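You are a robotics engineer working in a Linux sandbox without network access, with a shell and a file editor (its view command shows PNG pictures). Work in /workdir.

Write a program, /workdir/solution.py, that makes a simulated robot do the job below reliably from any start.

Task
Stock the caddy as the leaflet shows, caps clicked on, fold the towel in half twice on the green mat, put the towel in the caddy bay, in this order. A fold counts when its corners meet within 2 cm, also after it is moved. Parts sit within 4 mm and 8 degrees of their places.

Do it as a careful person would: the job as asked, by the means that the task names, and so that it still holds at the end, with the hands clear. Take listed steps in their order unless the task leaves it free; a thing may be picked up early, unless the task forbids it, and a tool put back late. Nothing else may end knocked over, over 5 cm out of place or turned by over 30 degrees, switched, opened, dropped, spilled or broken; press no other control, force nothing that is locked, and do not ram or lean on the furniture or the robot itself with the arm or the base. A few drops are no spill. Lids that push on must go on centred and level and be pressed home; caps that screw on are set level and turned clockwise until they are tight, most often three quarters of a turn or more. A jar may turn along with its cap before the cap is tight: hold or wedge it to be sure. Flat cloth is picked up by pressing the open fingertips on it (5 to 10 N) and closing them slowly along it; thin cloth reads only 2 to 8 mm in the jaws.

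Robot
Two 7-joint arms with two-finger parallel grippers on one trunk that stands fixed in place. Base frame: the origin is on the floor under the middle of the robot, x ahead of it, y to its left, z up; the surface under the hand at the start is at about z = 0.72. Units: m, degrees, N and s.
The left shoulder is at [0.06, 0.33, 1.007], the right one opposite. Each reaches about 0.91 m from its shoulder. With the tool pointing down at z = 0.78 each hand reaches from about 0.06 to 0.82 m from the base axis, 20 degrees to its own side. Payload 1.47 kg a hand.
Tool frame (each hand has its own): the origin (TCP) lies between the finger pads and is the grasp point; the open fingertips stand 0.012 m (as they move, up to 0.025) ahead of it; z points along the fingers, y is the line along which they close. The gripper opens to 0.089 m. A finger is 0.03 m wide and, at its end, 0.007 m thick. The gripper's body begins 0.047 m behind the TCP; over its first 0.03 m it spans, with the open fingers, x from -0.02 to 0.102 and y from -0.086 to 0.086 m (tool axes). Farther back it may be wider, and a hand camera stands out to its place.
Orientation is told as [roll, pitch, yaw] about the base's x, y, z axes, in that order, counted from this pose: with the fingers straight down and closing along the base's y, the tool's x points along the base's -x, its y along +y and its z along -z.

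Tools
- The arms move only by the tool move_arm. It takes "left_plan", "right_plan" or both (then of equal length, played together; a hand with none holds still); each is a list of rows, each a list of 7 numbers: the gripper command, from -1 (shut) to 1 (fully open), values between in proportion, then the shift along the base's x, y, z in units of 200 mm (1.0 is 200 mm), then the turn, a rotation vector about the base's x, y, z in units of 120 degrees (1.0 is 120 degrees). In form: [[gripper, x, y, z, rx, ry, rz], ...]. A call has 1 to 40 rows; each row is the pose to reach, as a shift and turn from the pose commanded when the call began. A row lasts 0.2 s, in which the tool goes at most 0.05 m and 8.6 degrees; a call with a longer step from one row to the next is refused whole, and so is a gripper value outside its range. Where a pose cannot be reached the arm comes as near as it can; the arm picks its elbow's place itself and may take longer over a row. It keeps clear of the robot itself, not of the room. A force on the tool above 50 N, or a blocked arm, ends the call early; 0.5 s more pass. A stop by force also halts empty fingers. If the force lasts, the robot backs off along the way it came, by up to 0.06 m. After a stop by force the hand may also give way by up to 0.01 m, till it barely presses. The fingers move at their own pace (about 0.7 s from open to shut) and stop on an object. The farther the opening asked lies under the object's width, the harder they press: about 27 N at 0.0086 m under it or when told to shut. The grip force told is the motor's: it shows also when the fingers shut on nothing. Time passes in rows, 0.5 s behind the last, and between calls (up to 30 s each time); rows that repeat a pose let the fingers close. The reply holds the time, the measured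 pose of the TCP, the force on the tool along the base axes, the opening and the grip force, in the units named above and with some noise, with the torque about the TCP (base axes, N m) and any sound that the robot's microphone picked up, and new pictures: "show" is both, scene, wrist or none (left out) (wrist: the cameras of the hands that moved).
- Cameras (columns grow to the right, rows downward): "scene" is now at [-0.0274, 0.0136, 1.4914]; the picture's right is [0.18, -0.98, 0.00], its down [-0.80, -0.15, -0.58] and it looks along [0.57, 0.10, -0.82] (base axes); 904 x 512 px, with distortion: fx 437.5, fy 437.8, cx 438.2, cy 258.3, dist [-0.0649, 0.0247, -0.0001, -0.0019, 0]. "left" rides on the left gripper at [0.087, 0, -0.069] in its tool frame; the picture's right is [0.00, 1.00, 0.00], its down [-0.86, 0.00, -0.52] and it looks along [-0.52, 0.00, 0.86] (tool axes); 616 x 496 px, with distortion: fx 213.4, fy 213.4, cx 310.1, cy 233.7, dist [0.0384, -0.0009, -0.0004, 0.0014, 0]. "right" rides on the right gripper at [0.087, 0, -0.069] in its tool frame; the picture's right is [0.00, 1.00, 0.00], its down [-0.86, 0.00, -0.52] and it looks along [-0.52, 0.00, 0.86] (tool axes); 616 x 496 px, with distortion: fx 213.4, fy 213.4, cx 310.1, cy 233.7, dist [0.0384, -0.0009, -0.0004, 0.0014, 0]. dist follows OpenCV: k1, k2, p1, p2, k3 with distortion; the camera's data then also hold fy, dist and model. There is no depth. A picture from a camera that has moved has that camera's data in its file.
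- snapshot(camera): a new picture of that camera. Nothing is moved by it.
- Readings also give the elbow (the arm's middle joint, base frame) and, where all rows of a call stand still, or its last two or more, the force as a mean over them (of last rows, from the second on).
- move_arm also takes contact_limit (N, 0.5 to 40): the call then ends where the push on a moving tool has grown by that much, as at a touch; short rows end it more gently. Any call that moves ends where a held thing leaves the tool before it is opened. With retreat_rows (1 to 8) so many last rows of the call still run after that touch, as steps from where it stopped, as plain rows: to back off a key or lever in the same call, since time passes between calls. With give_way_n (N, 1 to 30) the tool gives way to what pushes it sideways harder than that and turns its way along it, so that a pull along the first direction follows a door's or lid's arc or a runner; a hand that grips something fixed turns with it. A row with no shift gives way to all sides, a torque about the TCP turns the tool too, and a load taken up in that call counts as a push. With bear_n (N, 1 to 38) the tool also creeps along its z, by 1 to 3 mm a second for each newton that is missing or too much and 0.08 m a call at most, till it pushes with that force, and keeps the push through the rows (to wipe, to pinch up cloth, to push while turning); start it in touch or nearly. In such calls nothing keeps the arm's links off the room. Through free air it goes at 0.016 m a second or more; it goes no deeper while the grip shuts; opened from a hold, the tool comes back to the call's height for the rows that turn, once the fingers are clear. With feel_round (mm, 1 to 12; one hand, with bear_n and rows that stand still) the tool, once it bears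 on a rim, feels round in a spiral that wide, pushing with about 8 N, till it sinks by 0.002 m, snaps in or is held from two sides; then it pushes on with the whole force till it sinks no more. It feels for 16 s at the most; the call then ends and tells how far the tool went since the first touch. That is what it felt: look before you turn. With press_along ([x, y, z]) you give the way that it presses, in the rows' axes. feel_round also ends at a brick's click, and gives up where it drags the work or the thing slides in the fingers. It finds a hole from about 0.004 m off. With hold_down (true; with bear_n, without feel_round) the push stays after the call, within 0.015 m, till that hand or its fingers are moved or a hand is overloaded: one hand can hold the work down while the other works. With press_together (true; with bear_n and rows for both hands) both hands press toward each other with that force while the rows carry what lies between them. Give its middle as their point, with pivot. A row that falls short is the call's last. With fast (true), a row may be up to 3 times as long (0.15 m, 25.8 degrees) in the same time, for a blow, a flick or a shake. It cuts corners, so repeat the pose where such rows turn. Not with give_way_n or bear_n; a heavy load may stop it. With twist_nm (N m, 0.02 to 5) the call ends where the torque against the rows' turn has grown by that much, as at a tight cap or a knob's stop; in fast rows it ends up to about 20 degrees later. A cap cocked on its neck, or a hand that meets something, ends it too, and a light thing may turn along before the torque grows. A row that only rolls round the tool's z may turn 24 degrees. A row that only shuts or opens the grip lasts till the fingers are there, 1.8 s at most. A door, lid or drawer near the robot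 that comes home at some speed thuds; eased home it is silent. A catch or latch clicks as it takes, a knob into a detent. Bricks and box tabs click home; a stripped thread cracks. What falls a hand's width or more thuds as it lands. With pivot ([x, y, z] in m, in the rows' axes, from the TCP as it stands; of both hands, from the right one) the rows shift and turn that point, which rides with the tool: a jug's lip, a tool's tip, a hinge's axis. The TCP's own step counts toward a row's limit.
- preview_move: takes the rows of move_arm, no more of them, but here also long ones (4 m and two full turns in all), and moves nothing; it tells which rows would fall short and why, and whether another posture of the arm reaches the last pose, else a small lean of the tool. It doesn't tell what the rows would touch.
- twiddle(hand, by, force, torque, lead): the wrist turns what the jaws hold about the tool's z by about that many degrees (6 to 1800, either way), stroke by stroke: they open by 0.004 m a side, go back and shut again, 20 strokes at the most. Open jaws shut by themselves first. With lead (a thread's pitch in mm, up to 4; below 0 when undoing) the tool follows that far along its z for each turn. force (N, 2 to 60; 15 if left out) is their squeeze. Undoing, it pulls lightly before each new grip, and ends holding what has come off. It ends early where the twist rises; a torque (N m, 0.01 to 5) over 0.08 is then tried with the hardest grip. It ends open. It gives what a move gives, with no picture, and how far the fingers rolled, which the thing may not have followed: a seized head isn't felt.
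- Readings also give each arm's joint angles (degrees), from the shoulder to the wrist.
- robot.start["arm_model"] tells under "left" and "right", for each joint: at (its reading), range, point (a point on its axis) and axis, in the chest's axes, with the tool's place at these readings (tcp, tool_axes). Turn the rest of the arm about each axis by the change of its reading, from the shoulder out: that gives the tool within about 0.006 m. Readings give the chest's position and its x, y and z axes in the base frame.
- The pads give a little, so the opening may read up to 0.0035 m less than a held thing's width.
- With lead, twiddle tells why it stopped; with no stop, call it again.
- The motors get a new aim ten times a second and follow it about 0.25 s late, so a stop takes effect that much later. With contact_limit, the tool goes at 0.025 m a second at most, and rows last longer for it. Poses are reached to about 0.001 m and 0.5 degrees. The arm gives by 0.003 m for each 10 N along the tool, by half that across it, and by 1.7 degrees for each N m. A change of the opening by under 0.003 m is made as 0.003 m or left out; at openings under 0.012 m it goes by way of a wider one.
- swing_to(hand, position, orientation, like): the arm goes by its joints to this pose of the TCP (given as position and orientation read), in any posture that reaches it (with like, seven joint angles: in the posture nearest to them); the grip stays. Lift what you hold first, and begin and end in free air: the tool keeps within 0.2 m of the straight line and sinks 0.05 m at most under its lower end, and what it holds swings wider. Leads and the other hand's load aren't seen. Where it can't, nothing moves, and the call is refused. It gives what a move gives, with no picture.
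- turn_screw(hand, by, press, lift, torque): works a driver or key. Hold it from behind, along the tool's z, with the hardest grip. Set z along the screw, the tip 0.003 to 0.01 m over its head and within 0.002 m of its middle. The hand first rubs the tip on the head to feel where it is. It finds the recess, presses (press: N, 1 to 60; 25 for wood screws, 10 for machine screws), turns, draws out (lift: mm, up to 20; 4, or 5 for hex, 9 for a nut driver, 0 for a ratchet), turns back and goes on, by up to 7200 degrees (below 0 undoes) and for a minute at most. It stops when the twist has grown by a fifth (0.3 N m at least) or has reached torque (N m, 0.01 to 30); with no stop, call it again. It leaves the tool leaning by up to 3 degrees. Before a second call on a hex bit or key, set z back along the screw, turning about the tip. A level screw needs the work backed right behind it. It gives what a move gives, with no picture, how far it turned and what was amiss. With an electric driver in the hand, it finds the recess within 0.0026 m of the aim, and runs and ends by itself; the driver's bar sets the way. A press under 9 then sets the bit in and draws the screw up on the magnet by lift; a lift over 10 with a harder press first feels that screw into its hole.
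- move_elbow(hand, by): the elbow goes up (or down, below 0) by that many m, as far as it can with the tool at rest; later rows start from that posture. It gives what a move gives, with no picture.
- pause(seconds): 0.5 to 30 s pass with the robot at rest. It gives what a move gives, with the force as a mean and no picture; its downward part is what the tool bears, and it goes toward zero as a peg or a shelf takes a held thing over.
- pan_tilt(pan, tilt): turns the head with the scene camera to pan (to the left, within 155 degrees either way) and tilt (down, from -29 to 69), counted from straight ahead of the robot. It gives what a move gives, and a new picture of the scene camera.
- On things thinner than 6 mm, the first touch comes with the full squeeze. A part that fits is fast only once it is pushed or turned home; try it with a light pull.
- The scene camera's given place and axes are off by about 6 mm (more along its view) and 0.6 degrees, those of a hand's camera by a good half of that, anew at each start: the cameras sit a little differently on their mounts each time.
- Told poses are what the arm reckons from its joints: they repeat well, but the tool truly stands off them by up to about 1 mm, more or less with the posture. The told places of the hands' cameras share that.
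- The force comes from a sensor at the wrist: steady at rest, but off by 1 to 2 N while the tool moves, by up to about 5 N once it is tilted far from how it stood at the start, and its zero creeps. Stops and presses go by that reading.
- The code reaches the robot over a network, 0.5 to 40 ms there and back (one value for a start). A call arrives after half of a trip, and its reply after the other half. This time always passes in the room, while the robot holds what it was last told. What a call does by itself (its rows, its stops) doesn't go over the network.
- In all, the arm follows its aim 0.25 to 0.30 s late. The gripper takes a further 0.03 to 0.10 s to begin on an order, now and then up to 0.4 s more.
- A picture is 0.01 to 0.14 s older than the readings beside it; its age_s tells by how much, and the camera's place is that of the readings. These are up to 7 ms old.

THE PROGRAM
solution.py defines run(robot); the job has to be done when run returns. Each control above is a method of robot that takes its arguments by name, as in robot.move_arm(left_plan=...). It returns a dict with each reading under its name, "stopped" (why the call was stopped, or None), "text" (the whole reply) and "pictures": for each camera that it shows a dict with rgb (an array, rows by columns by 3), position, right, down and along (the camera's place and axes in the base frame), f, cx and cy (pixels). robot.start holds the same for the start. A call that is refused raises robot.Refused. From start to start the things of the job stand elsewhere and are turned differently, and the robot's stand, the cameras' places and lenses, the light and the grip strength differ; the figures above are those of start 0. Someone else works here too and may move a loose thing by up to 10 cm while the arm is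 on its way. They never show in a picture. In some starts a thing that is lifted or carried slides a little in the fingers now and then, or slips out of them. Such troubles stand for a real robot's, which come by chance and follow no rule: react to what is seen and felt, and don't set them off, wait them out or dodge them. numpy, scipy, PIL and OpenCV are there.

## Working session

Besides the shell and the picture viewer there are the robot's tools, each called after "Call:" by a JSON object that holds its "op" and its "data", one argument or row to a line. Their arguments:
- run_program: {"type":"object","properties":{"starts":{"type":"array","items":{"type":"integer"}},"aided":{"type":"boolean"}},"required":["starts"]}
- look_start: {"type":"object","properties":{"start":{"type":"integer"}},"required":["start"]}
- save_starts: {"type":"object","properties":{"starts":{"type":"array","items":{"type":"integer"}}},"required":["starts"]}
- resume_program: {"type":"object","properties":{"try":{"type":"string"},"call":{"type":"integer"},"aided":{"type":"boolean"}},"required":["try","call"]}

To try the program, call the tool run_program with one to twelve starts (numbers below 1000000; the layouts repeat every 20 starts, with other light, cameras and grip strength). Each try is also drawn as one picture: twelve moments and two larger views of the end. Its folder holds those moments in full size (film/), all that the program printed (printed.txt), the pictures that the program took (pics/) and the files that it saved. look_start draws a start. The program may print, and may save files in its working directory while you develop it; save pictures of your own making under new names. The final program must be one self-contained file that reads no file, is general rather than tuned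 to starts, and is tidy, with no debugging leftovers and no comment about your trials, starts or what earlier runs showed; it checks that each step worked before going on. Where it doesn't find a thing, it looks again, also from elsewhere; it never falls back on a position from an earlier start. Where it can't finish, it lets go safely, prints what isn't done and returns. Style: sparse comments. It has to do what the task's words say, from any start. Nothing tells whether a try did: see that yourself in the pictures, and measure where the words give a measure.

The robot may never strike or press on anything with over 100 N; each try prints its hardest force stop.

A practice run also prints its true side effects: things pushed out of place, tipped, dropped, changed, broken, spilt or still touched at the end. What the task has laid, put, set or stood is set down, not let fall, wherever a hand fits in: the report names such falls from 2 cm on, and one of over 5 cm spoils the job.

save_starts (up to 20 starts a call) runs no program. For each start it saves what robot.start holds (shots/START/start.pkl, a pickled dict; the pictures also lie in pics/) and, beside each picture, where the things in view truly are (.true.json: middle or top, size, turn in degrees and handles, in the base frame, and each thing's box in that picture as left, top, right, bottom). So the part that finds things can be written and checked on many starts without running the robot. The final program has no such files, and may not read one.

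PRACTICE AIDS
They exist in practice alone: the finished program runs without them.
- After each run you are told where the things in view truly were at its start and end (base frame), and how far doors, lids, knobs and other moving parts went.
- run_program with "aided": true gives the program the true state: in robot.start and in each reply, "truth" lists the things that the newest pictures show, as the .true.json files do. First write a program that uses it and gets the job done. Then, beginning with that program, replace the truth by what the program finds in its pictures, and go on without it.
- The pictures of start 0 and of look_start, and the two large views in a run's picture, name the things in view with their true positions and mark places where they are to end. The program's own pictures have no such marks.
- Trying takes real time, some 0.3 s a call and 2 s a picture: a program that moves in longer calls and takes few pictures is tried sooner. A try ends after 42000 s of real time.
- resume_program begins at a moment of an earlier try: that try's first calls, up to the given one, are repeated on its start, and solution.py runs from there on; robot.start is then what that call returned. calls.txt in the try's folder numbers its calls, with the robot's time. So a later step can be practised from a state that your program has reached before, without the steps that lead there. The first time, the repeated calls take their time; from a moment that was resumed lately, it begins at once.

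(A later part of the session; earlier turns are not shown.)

View /workdir/tmp/a.png

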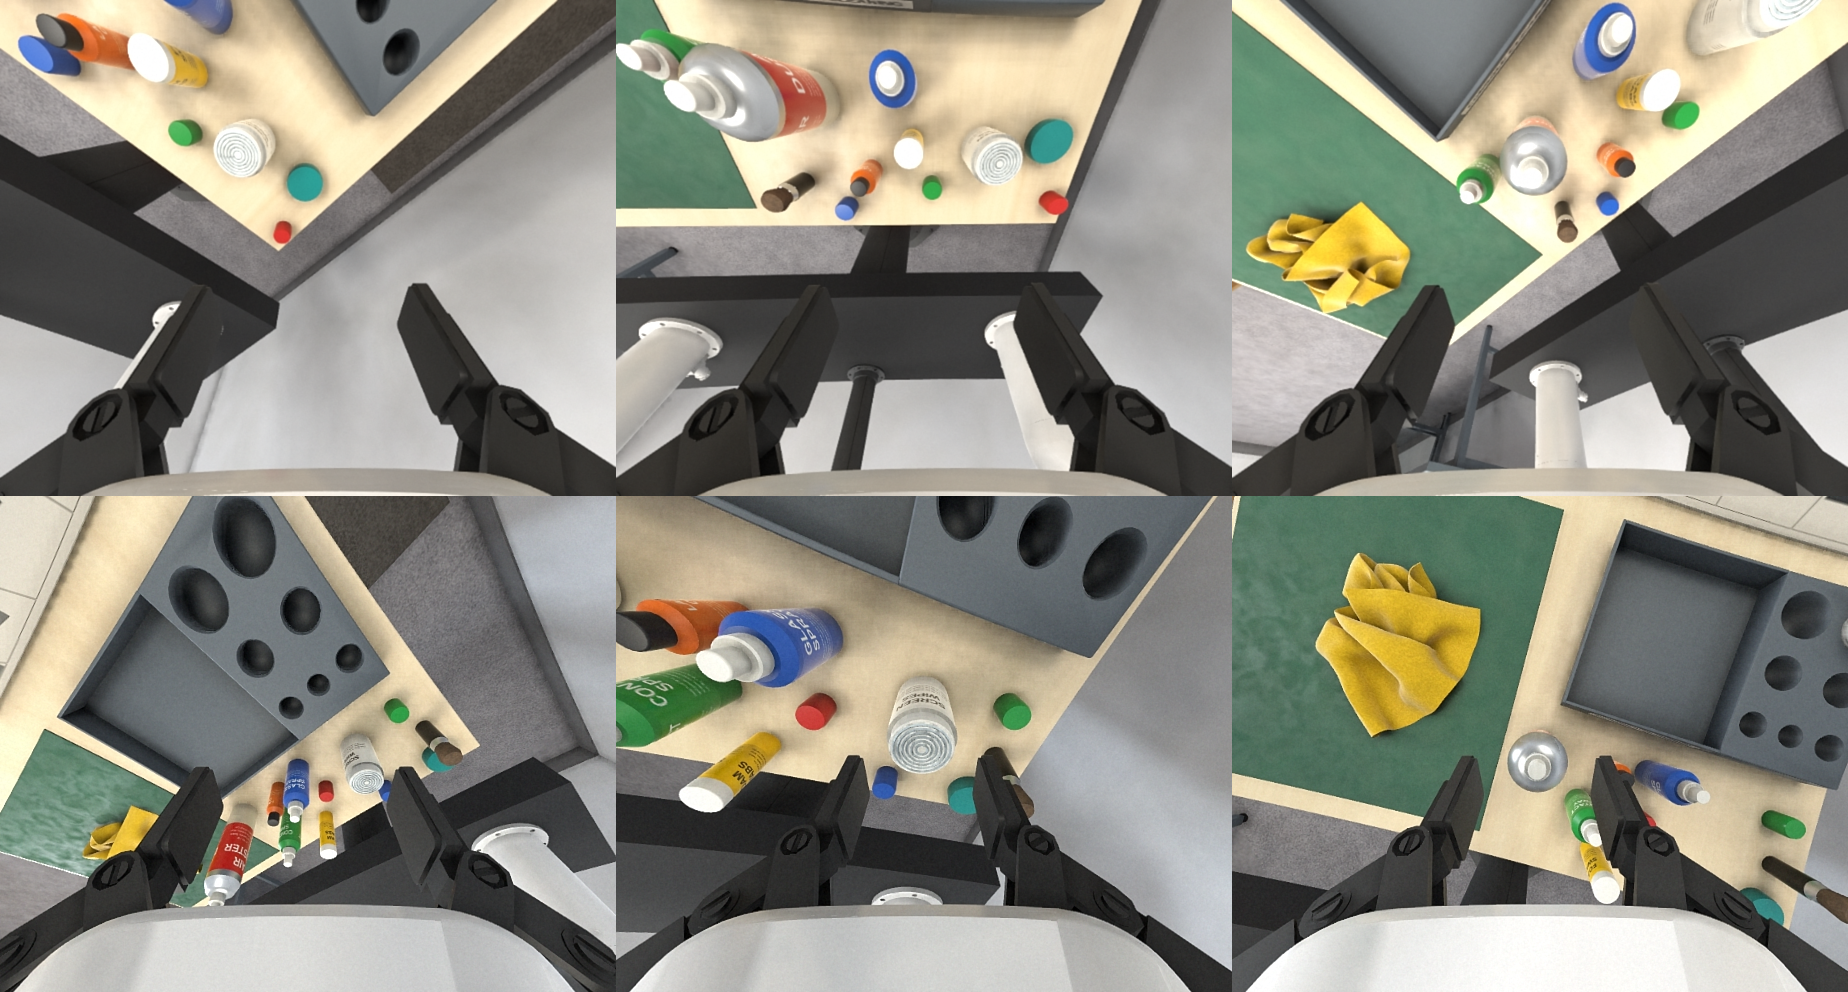

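```bash
cd /workdir; wc -l src/*.py; cat src/60_towel.py
```

```text
    67 src/00_head.py
   185 src/10_motion.py
   140 src/20_caddy.py
   305 src/30_parts.py
    95 src/35_grips.py
   187 src/40_mat.py
    71 src/50_cloth.py
   588 src/60_towel.py
   440 src/70_stock.py
    28 src/90_run.py
  2106 total


# ---------------------------------------------------------------- the towel

LONG, SHORT = 0.36, 0.3
HOLDS = 0.0012
HIGH = 0.98
PITCH = 25
CAMERA = 0.087
# How far an end of the towel stands out over the table's edge to be clamped, and the hand's pitch and roll there.
OVERHANG, ASKEW, LEVEL = 0.015, 8, -85
INSET = 0.037
# From this time on the towel is no longer started afresh for a small flaw; and when to give up.
LATE, TOO_LATE = 1700, 2300
# Compass directions that suit the arms' reach: of the towel drawn out, its diagonal, its length when spread, the first crease.
TRAIL, DIAGONAL, SPREAD, CREASE = 42, 105, -15, 86
# How two hands stand on a line from the right to the left one: each nose's turn from that line, and the pitch.
FACING = ((-180, PITCH), (0, PITCH))
HANGING = ((-180, 0), (0, 0))
AHEAD = ((-135, PITCH), (-45, PITCH))
UPRIGHT = ((-135, 0), (-45, 0))
REACHING = ((-75, 10), (-30, 35))
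DOWN = [0, 0, -1]


def over(point, height, nose, pitch, roll=0):
    """The stance that has the fingers' lowest corners at a height over the mat."""
    return at(point, MAT + height + FINGER * abs(toward(pitch)[1])), nose, pitch, roll


def resting(point, height, nose, pitch):
    """The stance that has the lowest edge of the shut fingers over a point."""
    return over(point + np.sign(pitch) * FINGER * toward(pitch)[0] * toward(nose), height, nose, pitch)


def pair(middle, height, line, span, form, roll=0):
    return {hand: over(middle + side * toward(line) * span / 2, height, line + turn, pitch, roll)
            for (hand, side), (turn, pitch) in zip(SIDES.items(), form)}


class Towel:
    def __init__(self, arms, hands, caddy, bodies):
        self.arms, self.hands, self.caddy, self.bodies = arms, hands, caddy, bodies
        self.mat = self.brink = self.lowest = None
        self.holding, self.stage, self.doubts = set(), 'loose', []
        # The towel is drawn into the bay from the left, or from the far side where the parts stand on the bay's left.
        self.from_afar = abs(wrap(caddy.yaw)) > 90
        self.lay = caddy.yaw if self.from_afar else caddy.yaw - 90

    def passes(self, good, flaw):
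        """Whether to go on after a check; late in the job a flaw is only noted."""
        if not good and self.arms.reply['time_s'] > LATE:
            self.doubts.append(flaw)
        return good or flaw in self.doubts

    def go(self, ways, **options):
        arms, hands = self.arms, self.hands
        for _ in range(2):
            ran = hands.go(ways, **options)
            if any(arms.opening(hand) < HOLDS for hand in self.holding):
                raise Missed('the towel slipped out')
            if 'contact_limit' in options or all(np.linalg.norm(hands.tip(h) - way[-1][0]) < 0.015 for h, way in ways.items()):
                return
            if not ran:
                break
            ways = {hand: way[-1:] for hand, way in ways.items()}
        raise Missed('a hand did not get there')

    def both(self, stances, **options):
        self.go({hand: [stance[hand] for stance in stances] for hand in HANDS}, **options)

    def enter(self, stances):
        """Bring the parked hands high over their stances, from their own side if the other arm is in the way."""
        hands = self.hands
        for hand, (tip, nose, pitch, _) in stances.items():
            for aside in (0, 0.12, 0.24):
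                if hand in hands.parked and hands.enter(hand, at(tip, HIGH) + [0, aside * SIDES[hand], 0], nose, pitch) and aside:
                    hands.go({hand: [(at(tip, HIGH) + [0, 0.1 * SIDES[hand], 0],)]})
            if hand in hands.parked:
                raise Missed('a hand did not get there')

    def has_room(self, hand, stance, gap):
        pos, rot = self.hands.pose(hand, *stance)
        joints = self.arms.chain[hand].posture(pos, rot)
        points = pos + 0.01 * UP + np.vstack(hand_points(gap)) @ tool_axes(rot).T
        return joints is not None and abs(joints[6]) < 150 and room_for(points, self.bodies, self.caddy) > 0.01

    def held(self):
        """The middle, direction and length of the line between the fingertips."""
        left, right = (self.hands.tip(hand)[:2] for hand in HANDS)
        return (left + right) / 2, heading(left - right), np.linalg.norm(left - right)

    def withdraw(self, which=HANDS):
        hands = self.hands
        busy = [hand for hand in which if hand not in hands.parked]
        if busy:
            hands.go({hand: [(at(hands.tip(hand), max(HIGH, hands.tip(hand)[2])),)] for hand in busy})
        for hand in busy[::-1] * 2:
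            hands.park(hand)

    def survey(self):
        """Find the mat, and learn from its edges how the cameras are mounted."""
        arms, hands = self.arms, self.hands
        for turn in (0, 20, -20):
            if turn:
                arms.robot.pan_tilt(pan=10 + turn, tilt=55)
            views = {'scene': [arms.look('scene')]}
            rough = spot_mat(views['scene'][0])
            if rough:
                break
        else:
            raise Failed('the mat was not found')
        for hand, side in SIDES.items():
            stances = [(at(rough.world(uv), z), side * nose, 0) for uv, z, nose in (
                ((-0.13, 0.1 * side - 0.04), HIGH, -50), ((-0.1, -0.06), 0.92, 30), ((-0.06, 0.05 * side - 0.02), HIGH, 100))]
            if hands.enter(hand, *stances[0]):
                views[hand] = [arms.look(hand)]
                for stance in stances[1:]:
                    hands.go({hand: [stance]})
                    views[hand].append(arms.look(hand))
            self.withdraw()
        self.mat, fixes = fit_mat(views, rough)
        arms.fix.update(fixes)
        log('mat', self.mat.xy.round(4), round(self.mat.yaw, 2), (self.mat.half * 2).round(4), {k: v.round(4).tolist() for k, v in fixes.items()})

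    def feel_edge(self):
        """Find the table's left edge by touch."""
        mat, low = self.mat, TABLE - 0.008

        def stances(*path):
            return [(at(mat.world([-0.1, mat.half[1] + out]), z), mat.yaw, ASKEW, roll) for out, z, roll in path]

        approach = stances((0.03, HIGH, 0), (0.06, MAT + 0.1, -40), (0.06, low, LEVEL), (0.024, low, LEVEL))
        self.enter({'left': approach[0]})
        self.go({'left': approach}, gap=0)
        self.go({'left': stances((0, low, LEVEL))}, step=0.002, contact_limit=3)
        self.brink = mat.local(self.hands.tip('left')[:2])[1]
        log('brink', self.arms.reply['time_s'], round(self.brink - mat.half[1], 4), self.arms.force('left'), self.arms.reply['stopped'])
        self.go({'left': approach[:0:-1]})
        self.go({'left': approach[:1]})

    def outline(self):
        return towel_in(self.arms.look('scene'), self.mat.world([0, -0.17]), (0.3, 0.47), 0.002)

    def unmoved(self, outline):
        """Make sure that no mat shows where the towel was."""
        view = self.arms.look('scene')
        shift = 0.008 * np.array([toward(angle) for angle in range(0, 360, 90)])
        bare = (view.sample(green_map(view), lifted(outline.points[::7, None] + shift, MAT)) > 0.5).all(1)
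        if bare.mean() > 0.01:
            raise Missed('the towel was moved')

    def sight(self, corners, window=0.03, contrast=0.5):
        """Look straight down on corners, {hand: (point, outward direction, nose)}; returns the outline's and the top layer's."""
        stances = {hand: over(point - CAMERA * toward(nose), 0.05, nose, 0) for hand, (point, _, nose) in corners.items()}
        self.enter(stances)
        self.go({hand: [stance] for hand, stance in stances.items()}, gap=0.03)
        seen = []
        for hand, (point, outward, _) in corners.items():
            view = self.arms.look(hand)
            corner = towel_in(view, point, 0.07, 0.001).corner(outward, window)
            if np.linalg.norm(corner - point) > 0.04:
                raise Missed('the towel is not where it was')
            seen.append((corner, top_corner(view, corner, outward, contrast)))
            rec('sight', hand=hand, guess=point, seen=seen[-1], outward=outward)
        return np.swapaxes(seen, 0, 1)

    def press(self, stances, force, shifts=None, gaps=(0, 0)):
        """Press the fingertips on the cloth; they may then be shifted along it, or opened from one gap to another."""
        hands = self.hands
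        self.enter(stances)
        self.go({hand: [(tip + 0.04 * UP, *bearing)] for hand, (tip, *bearing) in stances.items()}, gap=gaps[0])
        self.go({hand: [(tip + 0.006 * UP,)] for hand, (tip, *_) in stances.items()}, step=0.02)
        shares = np.r_[np.zeros(8), np.linspace(0, 1, 9), 1] if shifts or gaps[1] else np.zeros(10)
        self.arms.play({hand: [(self.arms.aim[hand][0] + at(shifts[hand], 0) * share if shifts else self.arms.aim[hand][0],
                                self.arms.aim[hand][1], np.interp(share, (0, 1), gaps)) for share in shares] for hand in stances},
                       bear_n=force, press_along=DOWN)
        log('   press', self.arms.reply['time_s'], {h: (round(1000 * (hands.tip(h)[2] - stances[h][0][2]), 1), self.arms.force(h).tolist()) for h in stances})
        hands.go({hand: [(hands.tip(hand) + (0.035 + 0.001 * force) * UP,)] for hand in stances}, step=0.02)

    def pinch(self, stances, gap, anchor=np.zeros(2), force=6):
        """Pinch up the cloth under the stances; with an anchor direction, the finger on that side stands still."""
        arms = self.arms
        press = {'bear_n': force, 'press_along': DOWN}
        self.go({hand: [stance] for hand, stance in stances.items()}, gap=gap, step=0.02)
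        arms.play({hand: [(*arms.aim[hand], gap)] * 5 for hand in stances}, **press)
        arms.play({hand: [(arms.aim[hand][0] + at(anchor * (gap - rest) / 2, 0), arms.aim[hand][1], rest)
                          for rest in np.linspace(gap, 0.015, 10)[1:]] for hand in stances}, **press)
        arms.play({hand: [(arms.aim[hand][0] + 0.005 * UP, arms.aim[hand][1], rest) for rest in (0.015, 0.015, 0)]
                   for hand in stances})
        self.hands.go({hand: [(self.hands.tip(hand) + 0.02 * UP,)] for hand in stances}, step=0.015)
        self.holding |= {hand for hand in stances if arms.opening(hand) >= HOLDS}
        log('   pinch', arms.reply['time_s'], {h: arms.opening(h) for h in stances})
        return self.holding >= set(stances)

    def let_go(self, which, gap=0.04):
        """Open, and draw the fingers back along the pinched ridge."""
        hands = self.hands
        self.holding -= set(which)
        self.arms.play({hand: [(*self.arms.aim[hand], gap)] for hand in which})
        hands.go({hand: [(hands.tip(hand) + at(-back * toward(hands.bearing[hand][0]), up),)
                         for back, up in ((0.015, 0.012), (0.03, 0.07))] for hand in which}, step=0.02)

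    def put_down(self):
        """Lay on the mat whatever the hands still hold."""
        hands = self.hands
        self.holding = {hand for hand in self.holding if self.arms.opening(hand) >= HOLDS}
        self.withdraw([hand for hand in HANDS if hand not in self.holding])
        if self.holding:
            tips = {hand: hands.tip(hand) for hand in self.holding}
            middle = np.mean(list(tips.values()), 0)
            shift = self.mat.world(np.clip(self.mat.local(middle[:2]), -0.13, 0.13)) - middle[:2]
            if np.linalg.norm(shift) > 0.03:
                hands.go({hand: [(at(tip, max(tip[2], 1.05)), *hands.bearing[hand][:2], 0), (at(tip[:2] + shift, 1.05),)]
                          for hand, tip in tips.items()})
            for z, options in ((min(middle[2], MAT + 0.08), {}), (MAT + 0.025, {'contact_limit': 6})):
                hands.go({hand: [(at(hands.tip(hand), z),)] for hand in tips}, **options)
            self.let_go(list(tips))

    # Spreading

    def stance_at(self, hand, tip, height, inset=0.02, skew=0):
        point, inward = tip
        outward = heading(point - self.arms.chain[hand].shoulder[:2])
        nose = outward + np.clip(wrap(inward + skew - outward), -135, 135)
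        return over(point + inset * toward(inward + skew / 3) + FINGER * toward(nose), height, nose, PITCH)

    def scoop(self, hand, tip, skew=0):
        """Pinch a tip of the towel, (point, direction of the cloth), after a close look."""
        point, *bearing = self.stance_at(hand, tip, 0)
        self.enter({hand: (point + [0, 0.1 * SIDES[hand], 0], *bearing)})
        self.go({hand: [self.stance_at(hand, tip, 0.12, 0, skew)]}, gap=0.06)
        for inset in (0.02, 0.025, 0.03):
            for _ in range(3):
                self.go({hand: [self.stance_at(hand, tip, 0.05, 0, skew)]}, gap=0.06)
                guess, tip = tip[0], towel_in(self.arms.look(hand), tip[0], 0.045, 0.001).tip(tip[1])
                log('  scoop', hand, tip[0].round(3), round(tip[1]), 'from', guess.round(3), nearest(tip[0]))
                if np.linalg.norm(tip[0] - guess) < 0.035:
                    break
            self.go({hand: [self.stance_at(hand, tip, 0.04, inset, skew)]})
            if self.pinch({hand: self.stance_at(hand, tip, 0.004, inset, skew)}, 0.06):
                return
        raise Missed('the fingers caught no cloth')

    def loose_tip(self, outline):
        """The sharpest tip of the towel that the left hand has room to take."""
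        tips = (outline.tip(inward) for inward in range(-120, 121, 15))
        tips = sorted(tips, key=lambda tip: abs(outline.angle(tip[0]) - 80) + 0.2 * abs(wrap(tip[1])))
        return next((tip for tip in tips if self.has_room('left', self.stance_at('left', tip, 0.005), 0.06)), tips[0])

    def pluck(self, outline, inward):
        """Pinch up the top layer with the left hand, a little inside the tip against a compass direction."""
        point, inward = outline.tip(inward)
        patches = (outline.near(point + inset * toward(inward), 0.025) for inset in (0.07, 0.1, 0.04))
        stances = (over(patch.mean(0), 0.008, inward + turn, pitch) for patch in patches if len(patch)
                   for pitch in (PITCH, 0) for turn in (0, 30, -30, 60, -60, 90, -90, 180))
        for tip, *bearing in itertools.islice((stance for stance in stances if self.has_room('left', stance, 0.06)), 3):
            self.enter({'left': (tip, *bearing)})
            self.go({'left': [(at(self.hands.tip('left'), HIGH),), (at(tip, HIGH), *bearing), (tip + 0.04 * UP,)]}, gap=0.06)
            rec('pluck', tip=tip, bearing=bearing)
            if self.pinch({'left': (tip, *bearing)}, 0.06):
                return
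        raise Missed('the fingers caught no cloth')

    def trail(self):
        """Let the towel hang from the left hand, and draw it out on the mat; returns the tip that hung lowest."""
        hands = self.hands
        start, way = self.mat.world([-0.225, -0.2]), toward(TRAIL)
< truncated lines 281-354 >
...  ends = [corner + (LONG / 2 - 0.0025) * toward(line + 90) for corner in seen]
        self.both([pair(np.mean(ends, 0), 0.05, line, SHORT - 0.02, FACING)], gap=0.05)
        for end, (hand, side) in zip(ends, SIDES.items()):
            out, along = ((towel_in(self.arms.look(hand), end, 0.04, 0.001).points - end) @ turn2(line) * side).T
            end += side * toward(line) * min(out[np.abs(along - finger) < 0.004].max(initial=-0.04) for finger in (-0.028, 0.028))
        rec('fold1', left=ends[0], right=ends[1], quad=quad.corners)
        middle, span = np.mean(ends, 0), np.linalg.norm(ends[0] - ends[1]) - 0.02 - 2 * FINGER
        self.unmoved(quad.outline)
        self.both([pair(middle, 0.04, line, span, FACING)])
        if not self.pinch(pair(middle, 0.004, line, span, FACING), 0.05):
            raise Missed('the fingers caught no cloth')
        crease = self.mat.yaw + CREASE
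        way = toward(crease + 90)
        start = self.mat.world([-0.195, self.brink + OVERHANG - SHORT / 2]) - 0.175 * way
        self.both([pair(middle, 0.115, line, span, FACING), pair(start - 0.015 * way, 0.2, crease, span, FACING)], step=0.03)
        span = self.stretch(start - 0.015 * way, 0.2, crease, SHORT, FACING, 1.5)
        self.both([pair(start + s * way, height, crease, span, FACING) for s, height in
                   ((0, 0.154), (0.03, 0.129), (0.165, 0.019), (0.175, 0.007))], step=0.02)
        self.let_go(HANDS, 0.022)

    def even_up(self, quad):
        """Slide the strip's top layer until the lower one just shows beside it at both corners; returns these, or None."""
        axis, outward = toward(quad.axis), toward(quad.axis - 90)
        unseen = np.full(2, -0.003)
        for turn in range(5):
            corners, tops = self.sight({hand: (corner, quad.axis - 90 + 45 * side, quad.axis - 90)
                                        for (hand, side), corner in zip(SIDES.items(), quad.corners[[3, 2]])}, 0.045, 0.38)
            shows = (corners - tops) @ outward > 0.001
            shorts, aside = np.where(shows, (corners - tops) @ outward, unseen), (corners - tops).sum(0) @ axis
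            rec('even', shorts=shorts, aside=aside, axis=quad.axis)
            if shorts.min() > 0 and shorts.max() < 0.01 and abs(aside) < 0.006:
                return corners
            if turn == 4:
                near = shorts.min() > -0.01 and shorts.max() < 0.015 and abs(aside) < 0.012
                return corners if self.passes(near, 'the first fold is uneven') else None
            self.slide_top(tops, tops + np.outer(shorts - 0.005, outward) + aside * axis)
            unseen = np.where(shows | (unseen > 0), 0.002, -0.011)

    def slide_top(self, corners, goals):
        """Slide the strip's top layer so that its two corners go to their goals, pulling rather than pushing it."""
        line = heading(corners[0] - corners[1])
        turn, outward = turn2(heading(goals[0] - goals[1]) - line), toward(line - 90)
        spots = [corner - inset * toward(line) - (0.035 if (goal - corner) @ outward > -0.005 else 0.11) * outward
                 for corner, goal, inset in zip(corners, goals, (0.06, -0.03))]
        self.press({hand: resting(spot, 0, line + nose, pitch) for hand, spot, (nose, pitch) in zip(HANDS, spots, REACHING)}, 5,
                   {hand: goals.mean(0) + turn @ (spot - corners.mean(0)) - spot for hand, spot in zip(HANDS, spots)})

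    def overhang(self, point):
        return self.mat.local(point)[1] - self.brink

    def clamp(self, points, axis, gap, thickness, askew=ASKEW):
        """Take what stands out over the table's edge flat between the fingers, at the first point that gives all layers."""
        arms, out = self.arms, toward(self.mat.yaw + 90)
        clear = 0.0025 + FINGER * (toward(askew)[1] - toward(ASKEW)[1])
        for point in points:
            spot = point - toward(axis) * (self.overhang(point) - clear) / (toward(axis) @ out)
            approach = [(at(spot + s * out, MAT + up), axis - 90, self.mat.yaw + askew + 90 - axis, roll) for s, up, roll in
                        ((0.01, 0.12, -10), (0.07, 0.06, LEVEL), (0.05, 0, LEVEL), (0.012, 0, LEVEL))]
            self.enter({'left': approach[0]})
            self.go({'left': approach[2 * (self.hands.bearing['left'][2] == LEVEL):]}, gap=gap)
            self.go({'left': [(at(spot, MAT + 0.001),)]}, step=0.004, contact_limit=8)
            mark(self, 'round', 'left')
            arms.play({'left': [(*arms.aim['left'], rest) for rest in (*np.linspace(gap, 0.015, 5), 0, 0, 0, 0)]})
            arms.play({'left': [(*arms.aim['left'], 0)] * 4})
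            mark(self, 'shut', 'left', grip=arms.reply['left_grip_force'])
            good = thickness[0] < arms.opening('left') < thickness[1]
            if good or point is points[-1] and arms.opening('left') > thickness[0]:
                self.holding = {'left'}
                return self.hands.tip('left')[:2]
            self.go({'left': [(self.hands.tip('left'),)] * 3}, gap=gap)
            self.go({'left': approach[2:3]}, step=0.015)
        self.go({'left': approach[1::-1]})
        raise Missed('the fingers did not get all layers')

    def sweep(self, origin, direction, path, step):
        """Lead the left hand through (distance from an origin in a compass direction, height over the mat, roll)."""
        pitch = self.hands.bearing['left'][1]
        nose = self.hands.bearing['left'][0]
        nose += (direction - nose) % 180 - 90
        self.go({'left': [(at(origin + s * toward(direction), MAT + up), nose, pitch, roll) for s, up, roll in path]}, step=step)

    def release(self, gap):
        """Open the left hand a little, and draw it back along its fingers."""
        self.holding = set()
        self.arms.play({'left': [(*self.arms.aim['left'], gap)]})
        clear = self.hands.tip('left') + 0.04 * self.arms.aim['left'][1].apply(UP)
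        self.go({'left': [(clear,), (clear + 0.05 * UP,)]}, step=0.01)

    def draw_out(self, corners, axis):
        """Draw the strip out until there is enough of its free corner to clamp; returns the corners' new places."""
        lack = 0.025 - self.overhang(corners[0] + INSET * toward(axis + 90))
        if lack < 0.005:
            return corners
        spot = self.clamp([corners[0] + s * toward(axis + 90) for s in (0.115, 0.135)], axis, 0.04, (0.0015, 0.0036))
        shift = lack * toward(axis + 9)
        self.go({'left': [(at(spot + shift, MAT + 0.002),)]}, step=0.005)
        mark(self, 'drawn', 'left', lack=lack)
        self.holding = set()
        self.arms.play({'left': [(*self.arms.aim['left'], 0.04)]})
        self.go({'left': [(at(spot + shift + 0.03 * toward(axis), MAT),)]}, step=0.015)
        return corners + 0.85 * shift

    def fold_twice(self, corners):
        """Clamp the strip's left end, draw it out until its middle is at the table's edge, and lay it over onto the right end."""
        self.withdraw(['right'])
        axis = heading(corners[0] - corners[1])
        corners = self.draw_out(corners, axis)
        spot = self.clamp([corners[0] + s * toward(axis + 90) for s in (INSET, INSET + 0.012)], axis, 0.045, (0.0015, 0.0036))
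        length, inset = (spot - corners[1]) @ turn2(axis)
        depth, radius = SHORT - length, length - SHORT / 2
        far = spot + (radius + 0.018) * toward(axis - math.degrees((LONG / 4 - inset) / 0.185))
        goal, lack = corners[1] + far - spot, 0
        self.go({'left': [(at(spot + 0.3 * (far - spot), MAT + 0.012),)]}, step=0.012)
        for _ in range(2):
            far, guess = far + lack * toward(axis), goal + lack * toward(axis)
            self.go({'left': [(at(far, MAT + 0.05), *self.hands.bearing['left'][:2], -60)]}, step=0.012)
            mark(self, 'pulled', 'scene', depth=depth)
            self.sweep(far, axis, ((-0.27 * radius, 0.73 * radius, -35), (-0.6 * radius, 0.92 * radius, -15), (-0.9 * radius, 0.95 * radius, 0)), 0.02)
            goal = towel_in(self.arms.look('left'), guess, 0.07, 0.001).corner(axis - 135, 0.045)
            axis = heading(far - goal) - math.degrees(math.asin(inset / np.linalg.norm(far - goal)))
            lack = 0.027 - self.overhang(goal + turn2(axis) @ [SHORT / 2, LONG / 4])
            mark(self, 'upright', 'scene', goal=goal, guess=guess, axis=axis, lack=lack)
            if lack < 0.006:
                break
        end = goal + depth * toward(axis) + inset * toward(axis + 90)
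        self.sweep(end, axis, ((0.63 * radius, 0.84 * radius, 20), (0.36 * radius, 0.63 * radius, 32)), 0.015)
        mark(self, 'lean', 'both')
        self.sweep(end, axis, ((0.028, 0.055, 40), (0.012, 0.03, 48), (0.004, 0.016, 52)), 0.012)
        mark(self, 'down', 'left')
        self.release(0.014)
        mark(self, 'free', 'left')
        self.lowest = goal

    def square_up(self, quad):
        """Slide the top layer's corner over the lowest one; False if they don't meet."""
        back, outward = toward(quad.axis + 180), toward(quad.axis - 90)
        for turn in range(3):
            (corner,), (top,) = self.sight({'left': (quad.corners[2], quad.axis - 135, quad.axis - 90)})
            if self.lowest is None or np.linalg.norm(self.lowest - corner) > 0.04:
                self.lowest = corner
            shift = self.lowest - 0.002 * (back + outward) - top
            rec('square', corner=corner, top=top, lowest=self.lowest, axis=quad.axis)
            if np.linalg.norm(shift) < 0.012 or turn == 2:
                return self.passes(max(spatial.distance.pdist([corner, top, self.lowest])) < 0.024, 'the corners may not meet')
            spot = top - (0.035 if shift @ back > -0.005 else 0.08) * back - 0.045 * outward
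            self.press({'left': over(spot, 0.003, quad.axis - 90, 0)}, 5, {'left': shift})

    # Carrying

    def lift_packet(self, quad):
        """Clamp the middle of the second crease, and let the towel hang."""
        spot = self.clamp([quad.front.mean(0) + s * toward(quad.axis - 90) for s in (0.005, 0.025, -0.015)],
                          quad.axis, 0.05, (0.003, 0.0072), 16)
        self.sweep(spot, quad.axis, ((0, 0.02, -72), (-0.012, 0.05, -55), (-0.045, 0.1, -30), (-0.08, 0.14, -10), (-0.09, 0.17, 0)), 0.015)
        mark(self, 'hanging', 'scene')

    def carry(self):
        """Smooth the hanging towel out on the mat, draw it over the bay's wall, and lay it down."""
        bay, right = self.caddy.world(BAY), self.lay + 90 * self.from_afar
        start = bay + (self.mat.local(bay)[1] - 0.13) * toward(right)
        self.sweep(start, right, ((0, 0.17, 0), (0.01, 0.14, 5)), 0.025)
        self.sweep(start, right, ((0.04, 0.11, 15), (0.1, 0.055, 35), (0.135, 0.025, 45), (0.18, 0.025, 45)), 0.015)
        self.arms.reply = self.arms.robot.pause(seconds=1)
        mark(self, 'flat', 'scene')
        if self.from_afar:
            self.sweep(start, right, ((0.2, 0.11, 15), (0.17, 0.2, 0), (0.2, 0.37, 0)), 0.02)
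            self.sweep(bay, right - 45, ((0, 0.37, 0),), 0.03)
            self.sweep(bay, self.lay, ((-0.06, 0.3, 10), (-0.11, 0.18, 25)), 0.025)
            path = ((-0.11, 0.135, 30), (-0.07, 0.095, 30), (-0.02, 0.08, 30), (0.03, 0.07, 30), (0.048, 0.045, 30), (0.055, 0.022, 30))
        else:
            path = ((-0.2, 0.07, 30), (-0.13, 0.085, 20), (-0.04, 0.08, 10), (0.036, 0.075, -5), (0.048, 0.05, -8), (0.052, 0.022, -8))
        self.sweep(bay, self.lay, path[:4], 0.015)
        mark(self, 'overbay', 'scene')
        self.sweep(bay, self.lay, path[4:], 0.012)
        mark(self, 'laid', 'left')
        self.release(0.014)
        mark(self, 'released', 'left')

    def in_bay(self, outline):
        return (np.abs(self.caddy.local(outline.points) - BAY) < BAY_HALF + 0.015).all(1).mean() > 0.93

    def lies_folded(self, outline):
        """Whether the towel in the bay is a rectangle with the top layer's corner at the outline's."""
        quad = outline.quad(self.caddy.yaw, 0.005)
        if not quad.fits((0.115, 0.215), (0.115, 0.215), 0.05, 0.04):
            return False
        k = np.argmax(quad.corners @ toward(self.lay + 135))
        hand = 'left' if quad.corners[k, 1] > -0.05 else 'right'
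        self.withdraw([other for other in HANDS if other != hand])
        (corner,), (top,) = self.sight({hand: (quad.corners[k], quad.axis + 45 + 90 * k, wrap(self.lay + 135))})
        rec('bay', corner=corner, top=top, axis=self.lay)
        return np.linalg.norm(corner - top) < 0.023

    def advance(self):
        """Do what the towel needs next; True once it lies folded in the bay."""
        outline = self.outline()
        strip, flat = outline.quad(CREASE, {'strip': 0.004, 'packet': 0.008}.get(self.stage, 0)), outline.quad(SPREAD, 0)
        log('STEP', self.arms.reply['time_s'], self.stage)
        folded(self.stage)
        rec('step', stage=self.stage, strip=strip.corners, flat=flat.corners)
        if self.stage == 'packet' and self.in_bay(outline):
            if self.passes(self.lies_folded(outline), 'the corners may not meet'):
                return True
            self.stage = 'spoilt'
        elif self.stage == 'packet':
            self.stage = 'spoilt'
            if strip.fits((0.12, 0.19), (0.15, 0.22), 0.06, 0.04) and self.overhang(strip.front.mean(0)) > 0 and self.square_up(strip):
                self.lift_packet(strip)
                self.stage = 'packet'
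                self.carry()
        elif self.stage == 'strip':
            corners = self.even_up(strip) if strip.fits((0.25, 0.33), (0.14, 0.215), 0.05, 0.04) else None
            self.stage = 'spoilt'
            if corners is not None:
                self.fold_twice(corners)
                self.stage = 'packet'
        elif flat.fits((0.3, 0.38), (0.25, 0.315), 0.055, 0.04) and self.passes(
                flat.sides[3] > 0.28 and flat.gaps[[0, 3]].max() < 0.02, 'a corner may be tucked under'):
            self.fold_once(flat)
            self.stage = 'strip'
        else:
            doubled = self.stage == 'spoilt'
            if doubled:
                self.pluck(outline, CREASE + 45 if self.mat.holds(strip.corners) else self.lay - 45)
            else:
                self.scoop('left', self.loose_tip(outline))
            self.stage, self.doubts = 'loose', []
            self.opposite_corners(doubled)
            self.short_edge()
            self.lay_out()
        return False

    def stow(self):
        self.survey()
        self.feel_edge()
        self.withdraw()
        while self.arms.reply['time_s'] < TOO_LATE:
            try:
                if self.advance():
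                    return self.withdraw()
            except (Missed, self.arms.robot.Refused) as reason:
                print(f'Looking again: {reason}.')
                log('MISSED', self.arms.reply['time_s'], reason)
                self.put_down()
                self.arms.reply = self.arms.robot.pause(seconds=2)
            self.withdraw()
        raise Failed('the towel could not be folded and laid in the bay')
```

```bash
cd /workdir; sed -n 276,358p src/60_towel.py
```

```text
        """Draw the hands apart until the cloth between them is taut; returns the span that leaves it just slack."""
        self.both([pair(middle, height, line, most, form)], step=0.005, contact_limit=limit)
        log('   span', round(self.held()[2], 3), [self.arms.opening(h) for h in HANDS])
        return self.held()[2] - 0.002 * limit

    def rake(self, tip):
        """Draw the upper layers back from a tip of the towel; returns the tip that stays."""
        point, inward = tip
        self.press({'left': self.stance_at('left', tip, 0, 0.03)}, 4, {'left': 0.07 * toward(inward)}, (0.015, 0.015))
        self.go({'left': [self.stance_at('left', tip, 0.12, 0)]}, gap=0.06)
        return towel_in(self.arms.look('left'), point + 0.02 * toward(inward), 0.1, 0.001).tip(inward)

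    def opposite_corners(self, doubled):
        """Take two opposite corners: the tip that hangs lowest is a corner, and from that one the opposite corner."""
        for turn in range(6):
            tip = self.trail()
            length = np.linalg.norm(tip[0] - self.hands.tip('left')[:2])
            log('  tail', round(length, 3), round(tip[1]), nearest(tip[0]))
            if turn and length > 0.38:
                return self.scoop('right', tip, np.clip(TRAIL - 7 - tip[1], 0, 25))
            self.let_go(['left'])
            self.go({'left': [(at(self.hands.tip('left'), MAT + 0.16),)]})
            self.scoop('left', self.rake(tip) if doubled and length < 0.37 else tip)
            doubled = length < 0.37
        raise Missed('no corner of the towel came free')

    def short_edge(self):
        """Lay the towel down folded along its diagonal, and move one hand to the free corner that lies on top."""
        end, way = self.mat.world([0.04, 0.04]), toward(DIAGONAL - 90)
        middle, line, span = self.held()
        span = min(span, 0.38)
        self.both([pair(middle, 0.17, line, span, HANGING), pair(end - 0.26 * way, 0.28, DIAGONAL, span, HANGING)])
        span = self.stretch(end - 0.26 * way, 0.28, DIAGONAL, 0.46, HANGING, 3)
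        self.both([pair(end - s * way, height, DIAGONAL, span, HANGING) for s, height in
                   ((0.28, 0.24), (0.24, 0.2), (0.14, 0.15), (0.06, 0.09), (0, 0.018))], step=0.03)
        view = self.arms.look('scene')
        outline = towel_in(view, end - 0.17 * way, 0.13, 0.002)
        tips = {hand: outline.tip(DIAGONAL - 90 + 25 * side) for hand, side in SIDES.items()}
        middle = (tips['left'][0] + tips['right'][0]) / 2 + 0.05 * way
        seams = {hand: seam(view, middle, heading(self.hands.tip(hand)[:2] - tips[hand][0])) for hand in HANDS}
        tip = tips['right' if seams['right'] > 0.9 * seams['left'] else 'left']
        hand = max(HANDS, key=lambda hand: np.linalg.norm(self.hands.tip(hand)[:2] - tip[0]))
        log('  seams', {h: round(1000 * float(v)) for h, v in seams.items()}, hand, [nearest(t[0]) for t in tips.values()])
        self.let_go([hand])
        self.scoop(hand, tip, -30 * SIDES[hand])

    def lay_out(self):
        """Let the towel hang from the ends of a short edge, and lay it out toward the robot."""
        end, way = self.mat.world([-0.165, 0.045]), toward(SPREAD)
        middle, line, span = self.held()
        span = min(span, 0.24)
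        self.both([pair(middle + 0.06 * way, 0.17, line, span, AHEAD), pair(end + 0.31 * way, 0.38, SPREAD + 90, span, AHEAD)], step=0.03)
        span = self.stretch(end + 0.31 * way, 0.38, SPREAD + 90, 0.35, AHEAD, 1.5)
        self.both([pair(end + s * way, height, SPREAD + 90, span, AHEAD) for s, height in
                   ((0.34, 0.34), (0.32, 0.295), (0.24, 0.235), (0.14, 0.155), (0.04, 0.06), (0, 0.01))], step=0.03)
        self.let_go(HANDS, 0.03)
        for inset, gaps in ((0.035, (0.03, 0.07)), (0.008, (0.02, 0.06))):
            self.press(pair(end + inset * 0.707 * way, 0, SPREAD + 90, span - inset * 1.414, UPRIGHT), 5, gaps=gaps)

    # Folding

    def fold_once(self, quad):
        """Pinch the middles of the long edges, so that the halves hang together, and lay them down."""
        seen, _ = self.sight({hand: (corner, quad.axis + 45 * side, quad.axis + 20 * side)
                              for (hand, side), corner in zip(SIDES.items(), quad.front)}, 0.06)
        line = heading(seen[0] - seen[1])
        ends = [corner + (LONG / 2 - 0.0025) * toward(line + 90) for corner in seen]
        self.both([pair(np.mean(ends, 0), 0.05, line, SHORT - 0.02, FACING)], gap=0.05)
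        for end, (hand, side) in zip(ends, SIDES.items()):
            out, along = ((towel_in(self.arms.look(hand), end, 0.04, 0.001).points - end) @ turn2(line) * side).T
            end += side * toward(line) * min(out[np.abs(along - finger) < 0.004].max(initial=-0.04) for finger in (-0.028, 0.028))
        rec('fold1', left=ends[0], right=ends[1], quad=quad.corners)
        middle, span = np.mean(ends, 0), np.linalg.norm(ends[0] - ends[1]) - 0.02 - 2 * FINGER
        self.unmoved(quad.outline)
        self.both([pair(middle, 0.04, line, span, FACING)])
        if not self.pinch(pair(middle, 0.004, line, span, FACING), 0.05):
            raise Missed('the fingers caught no cloth')
        crease = self.mat.yaw + CREASE
        way = toward(crease + 90)
        start = self.mat.world([-0.195, self.brink + OVERHANG - SHORT / 2]) - 0.175 * way
        self.both([pair(middle, 0.115, line, span, FACING), pair(start - 0.015 * way, 0.2, crease, span, FACING)], step=0.03)
        span = self.stretch(start - 0.015 * way, 0.2, crease, SHORT, FACING, 1.5)
        self.both([pair(start + s * way, height, crease, span, FACING) for s, height in
```

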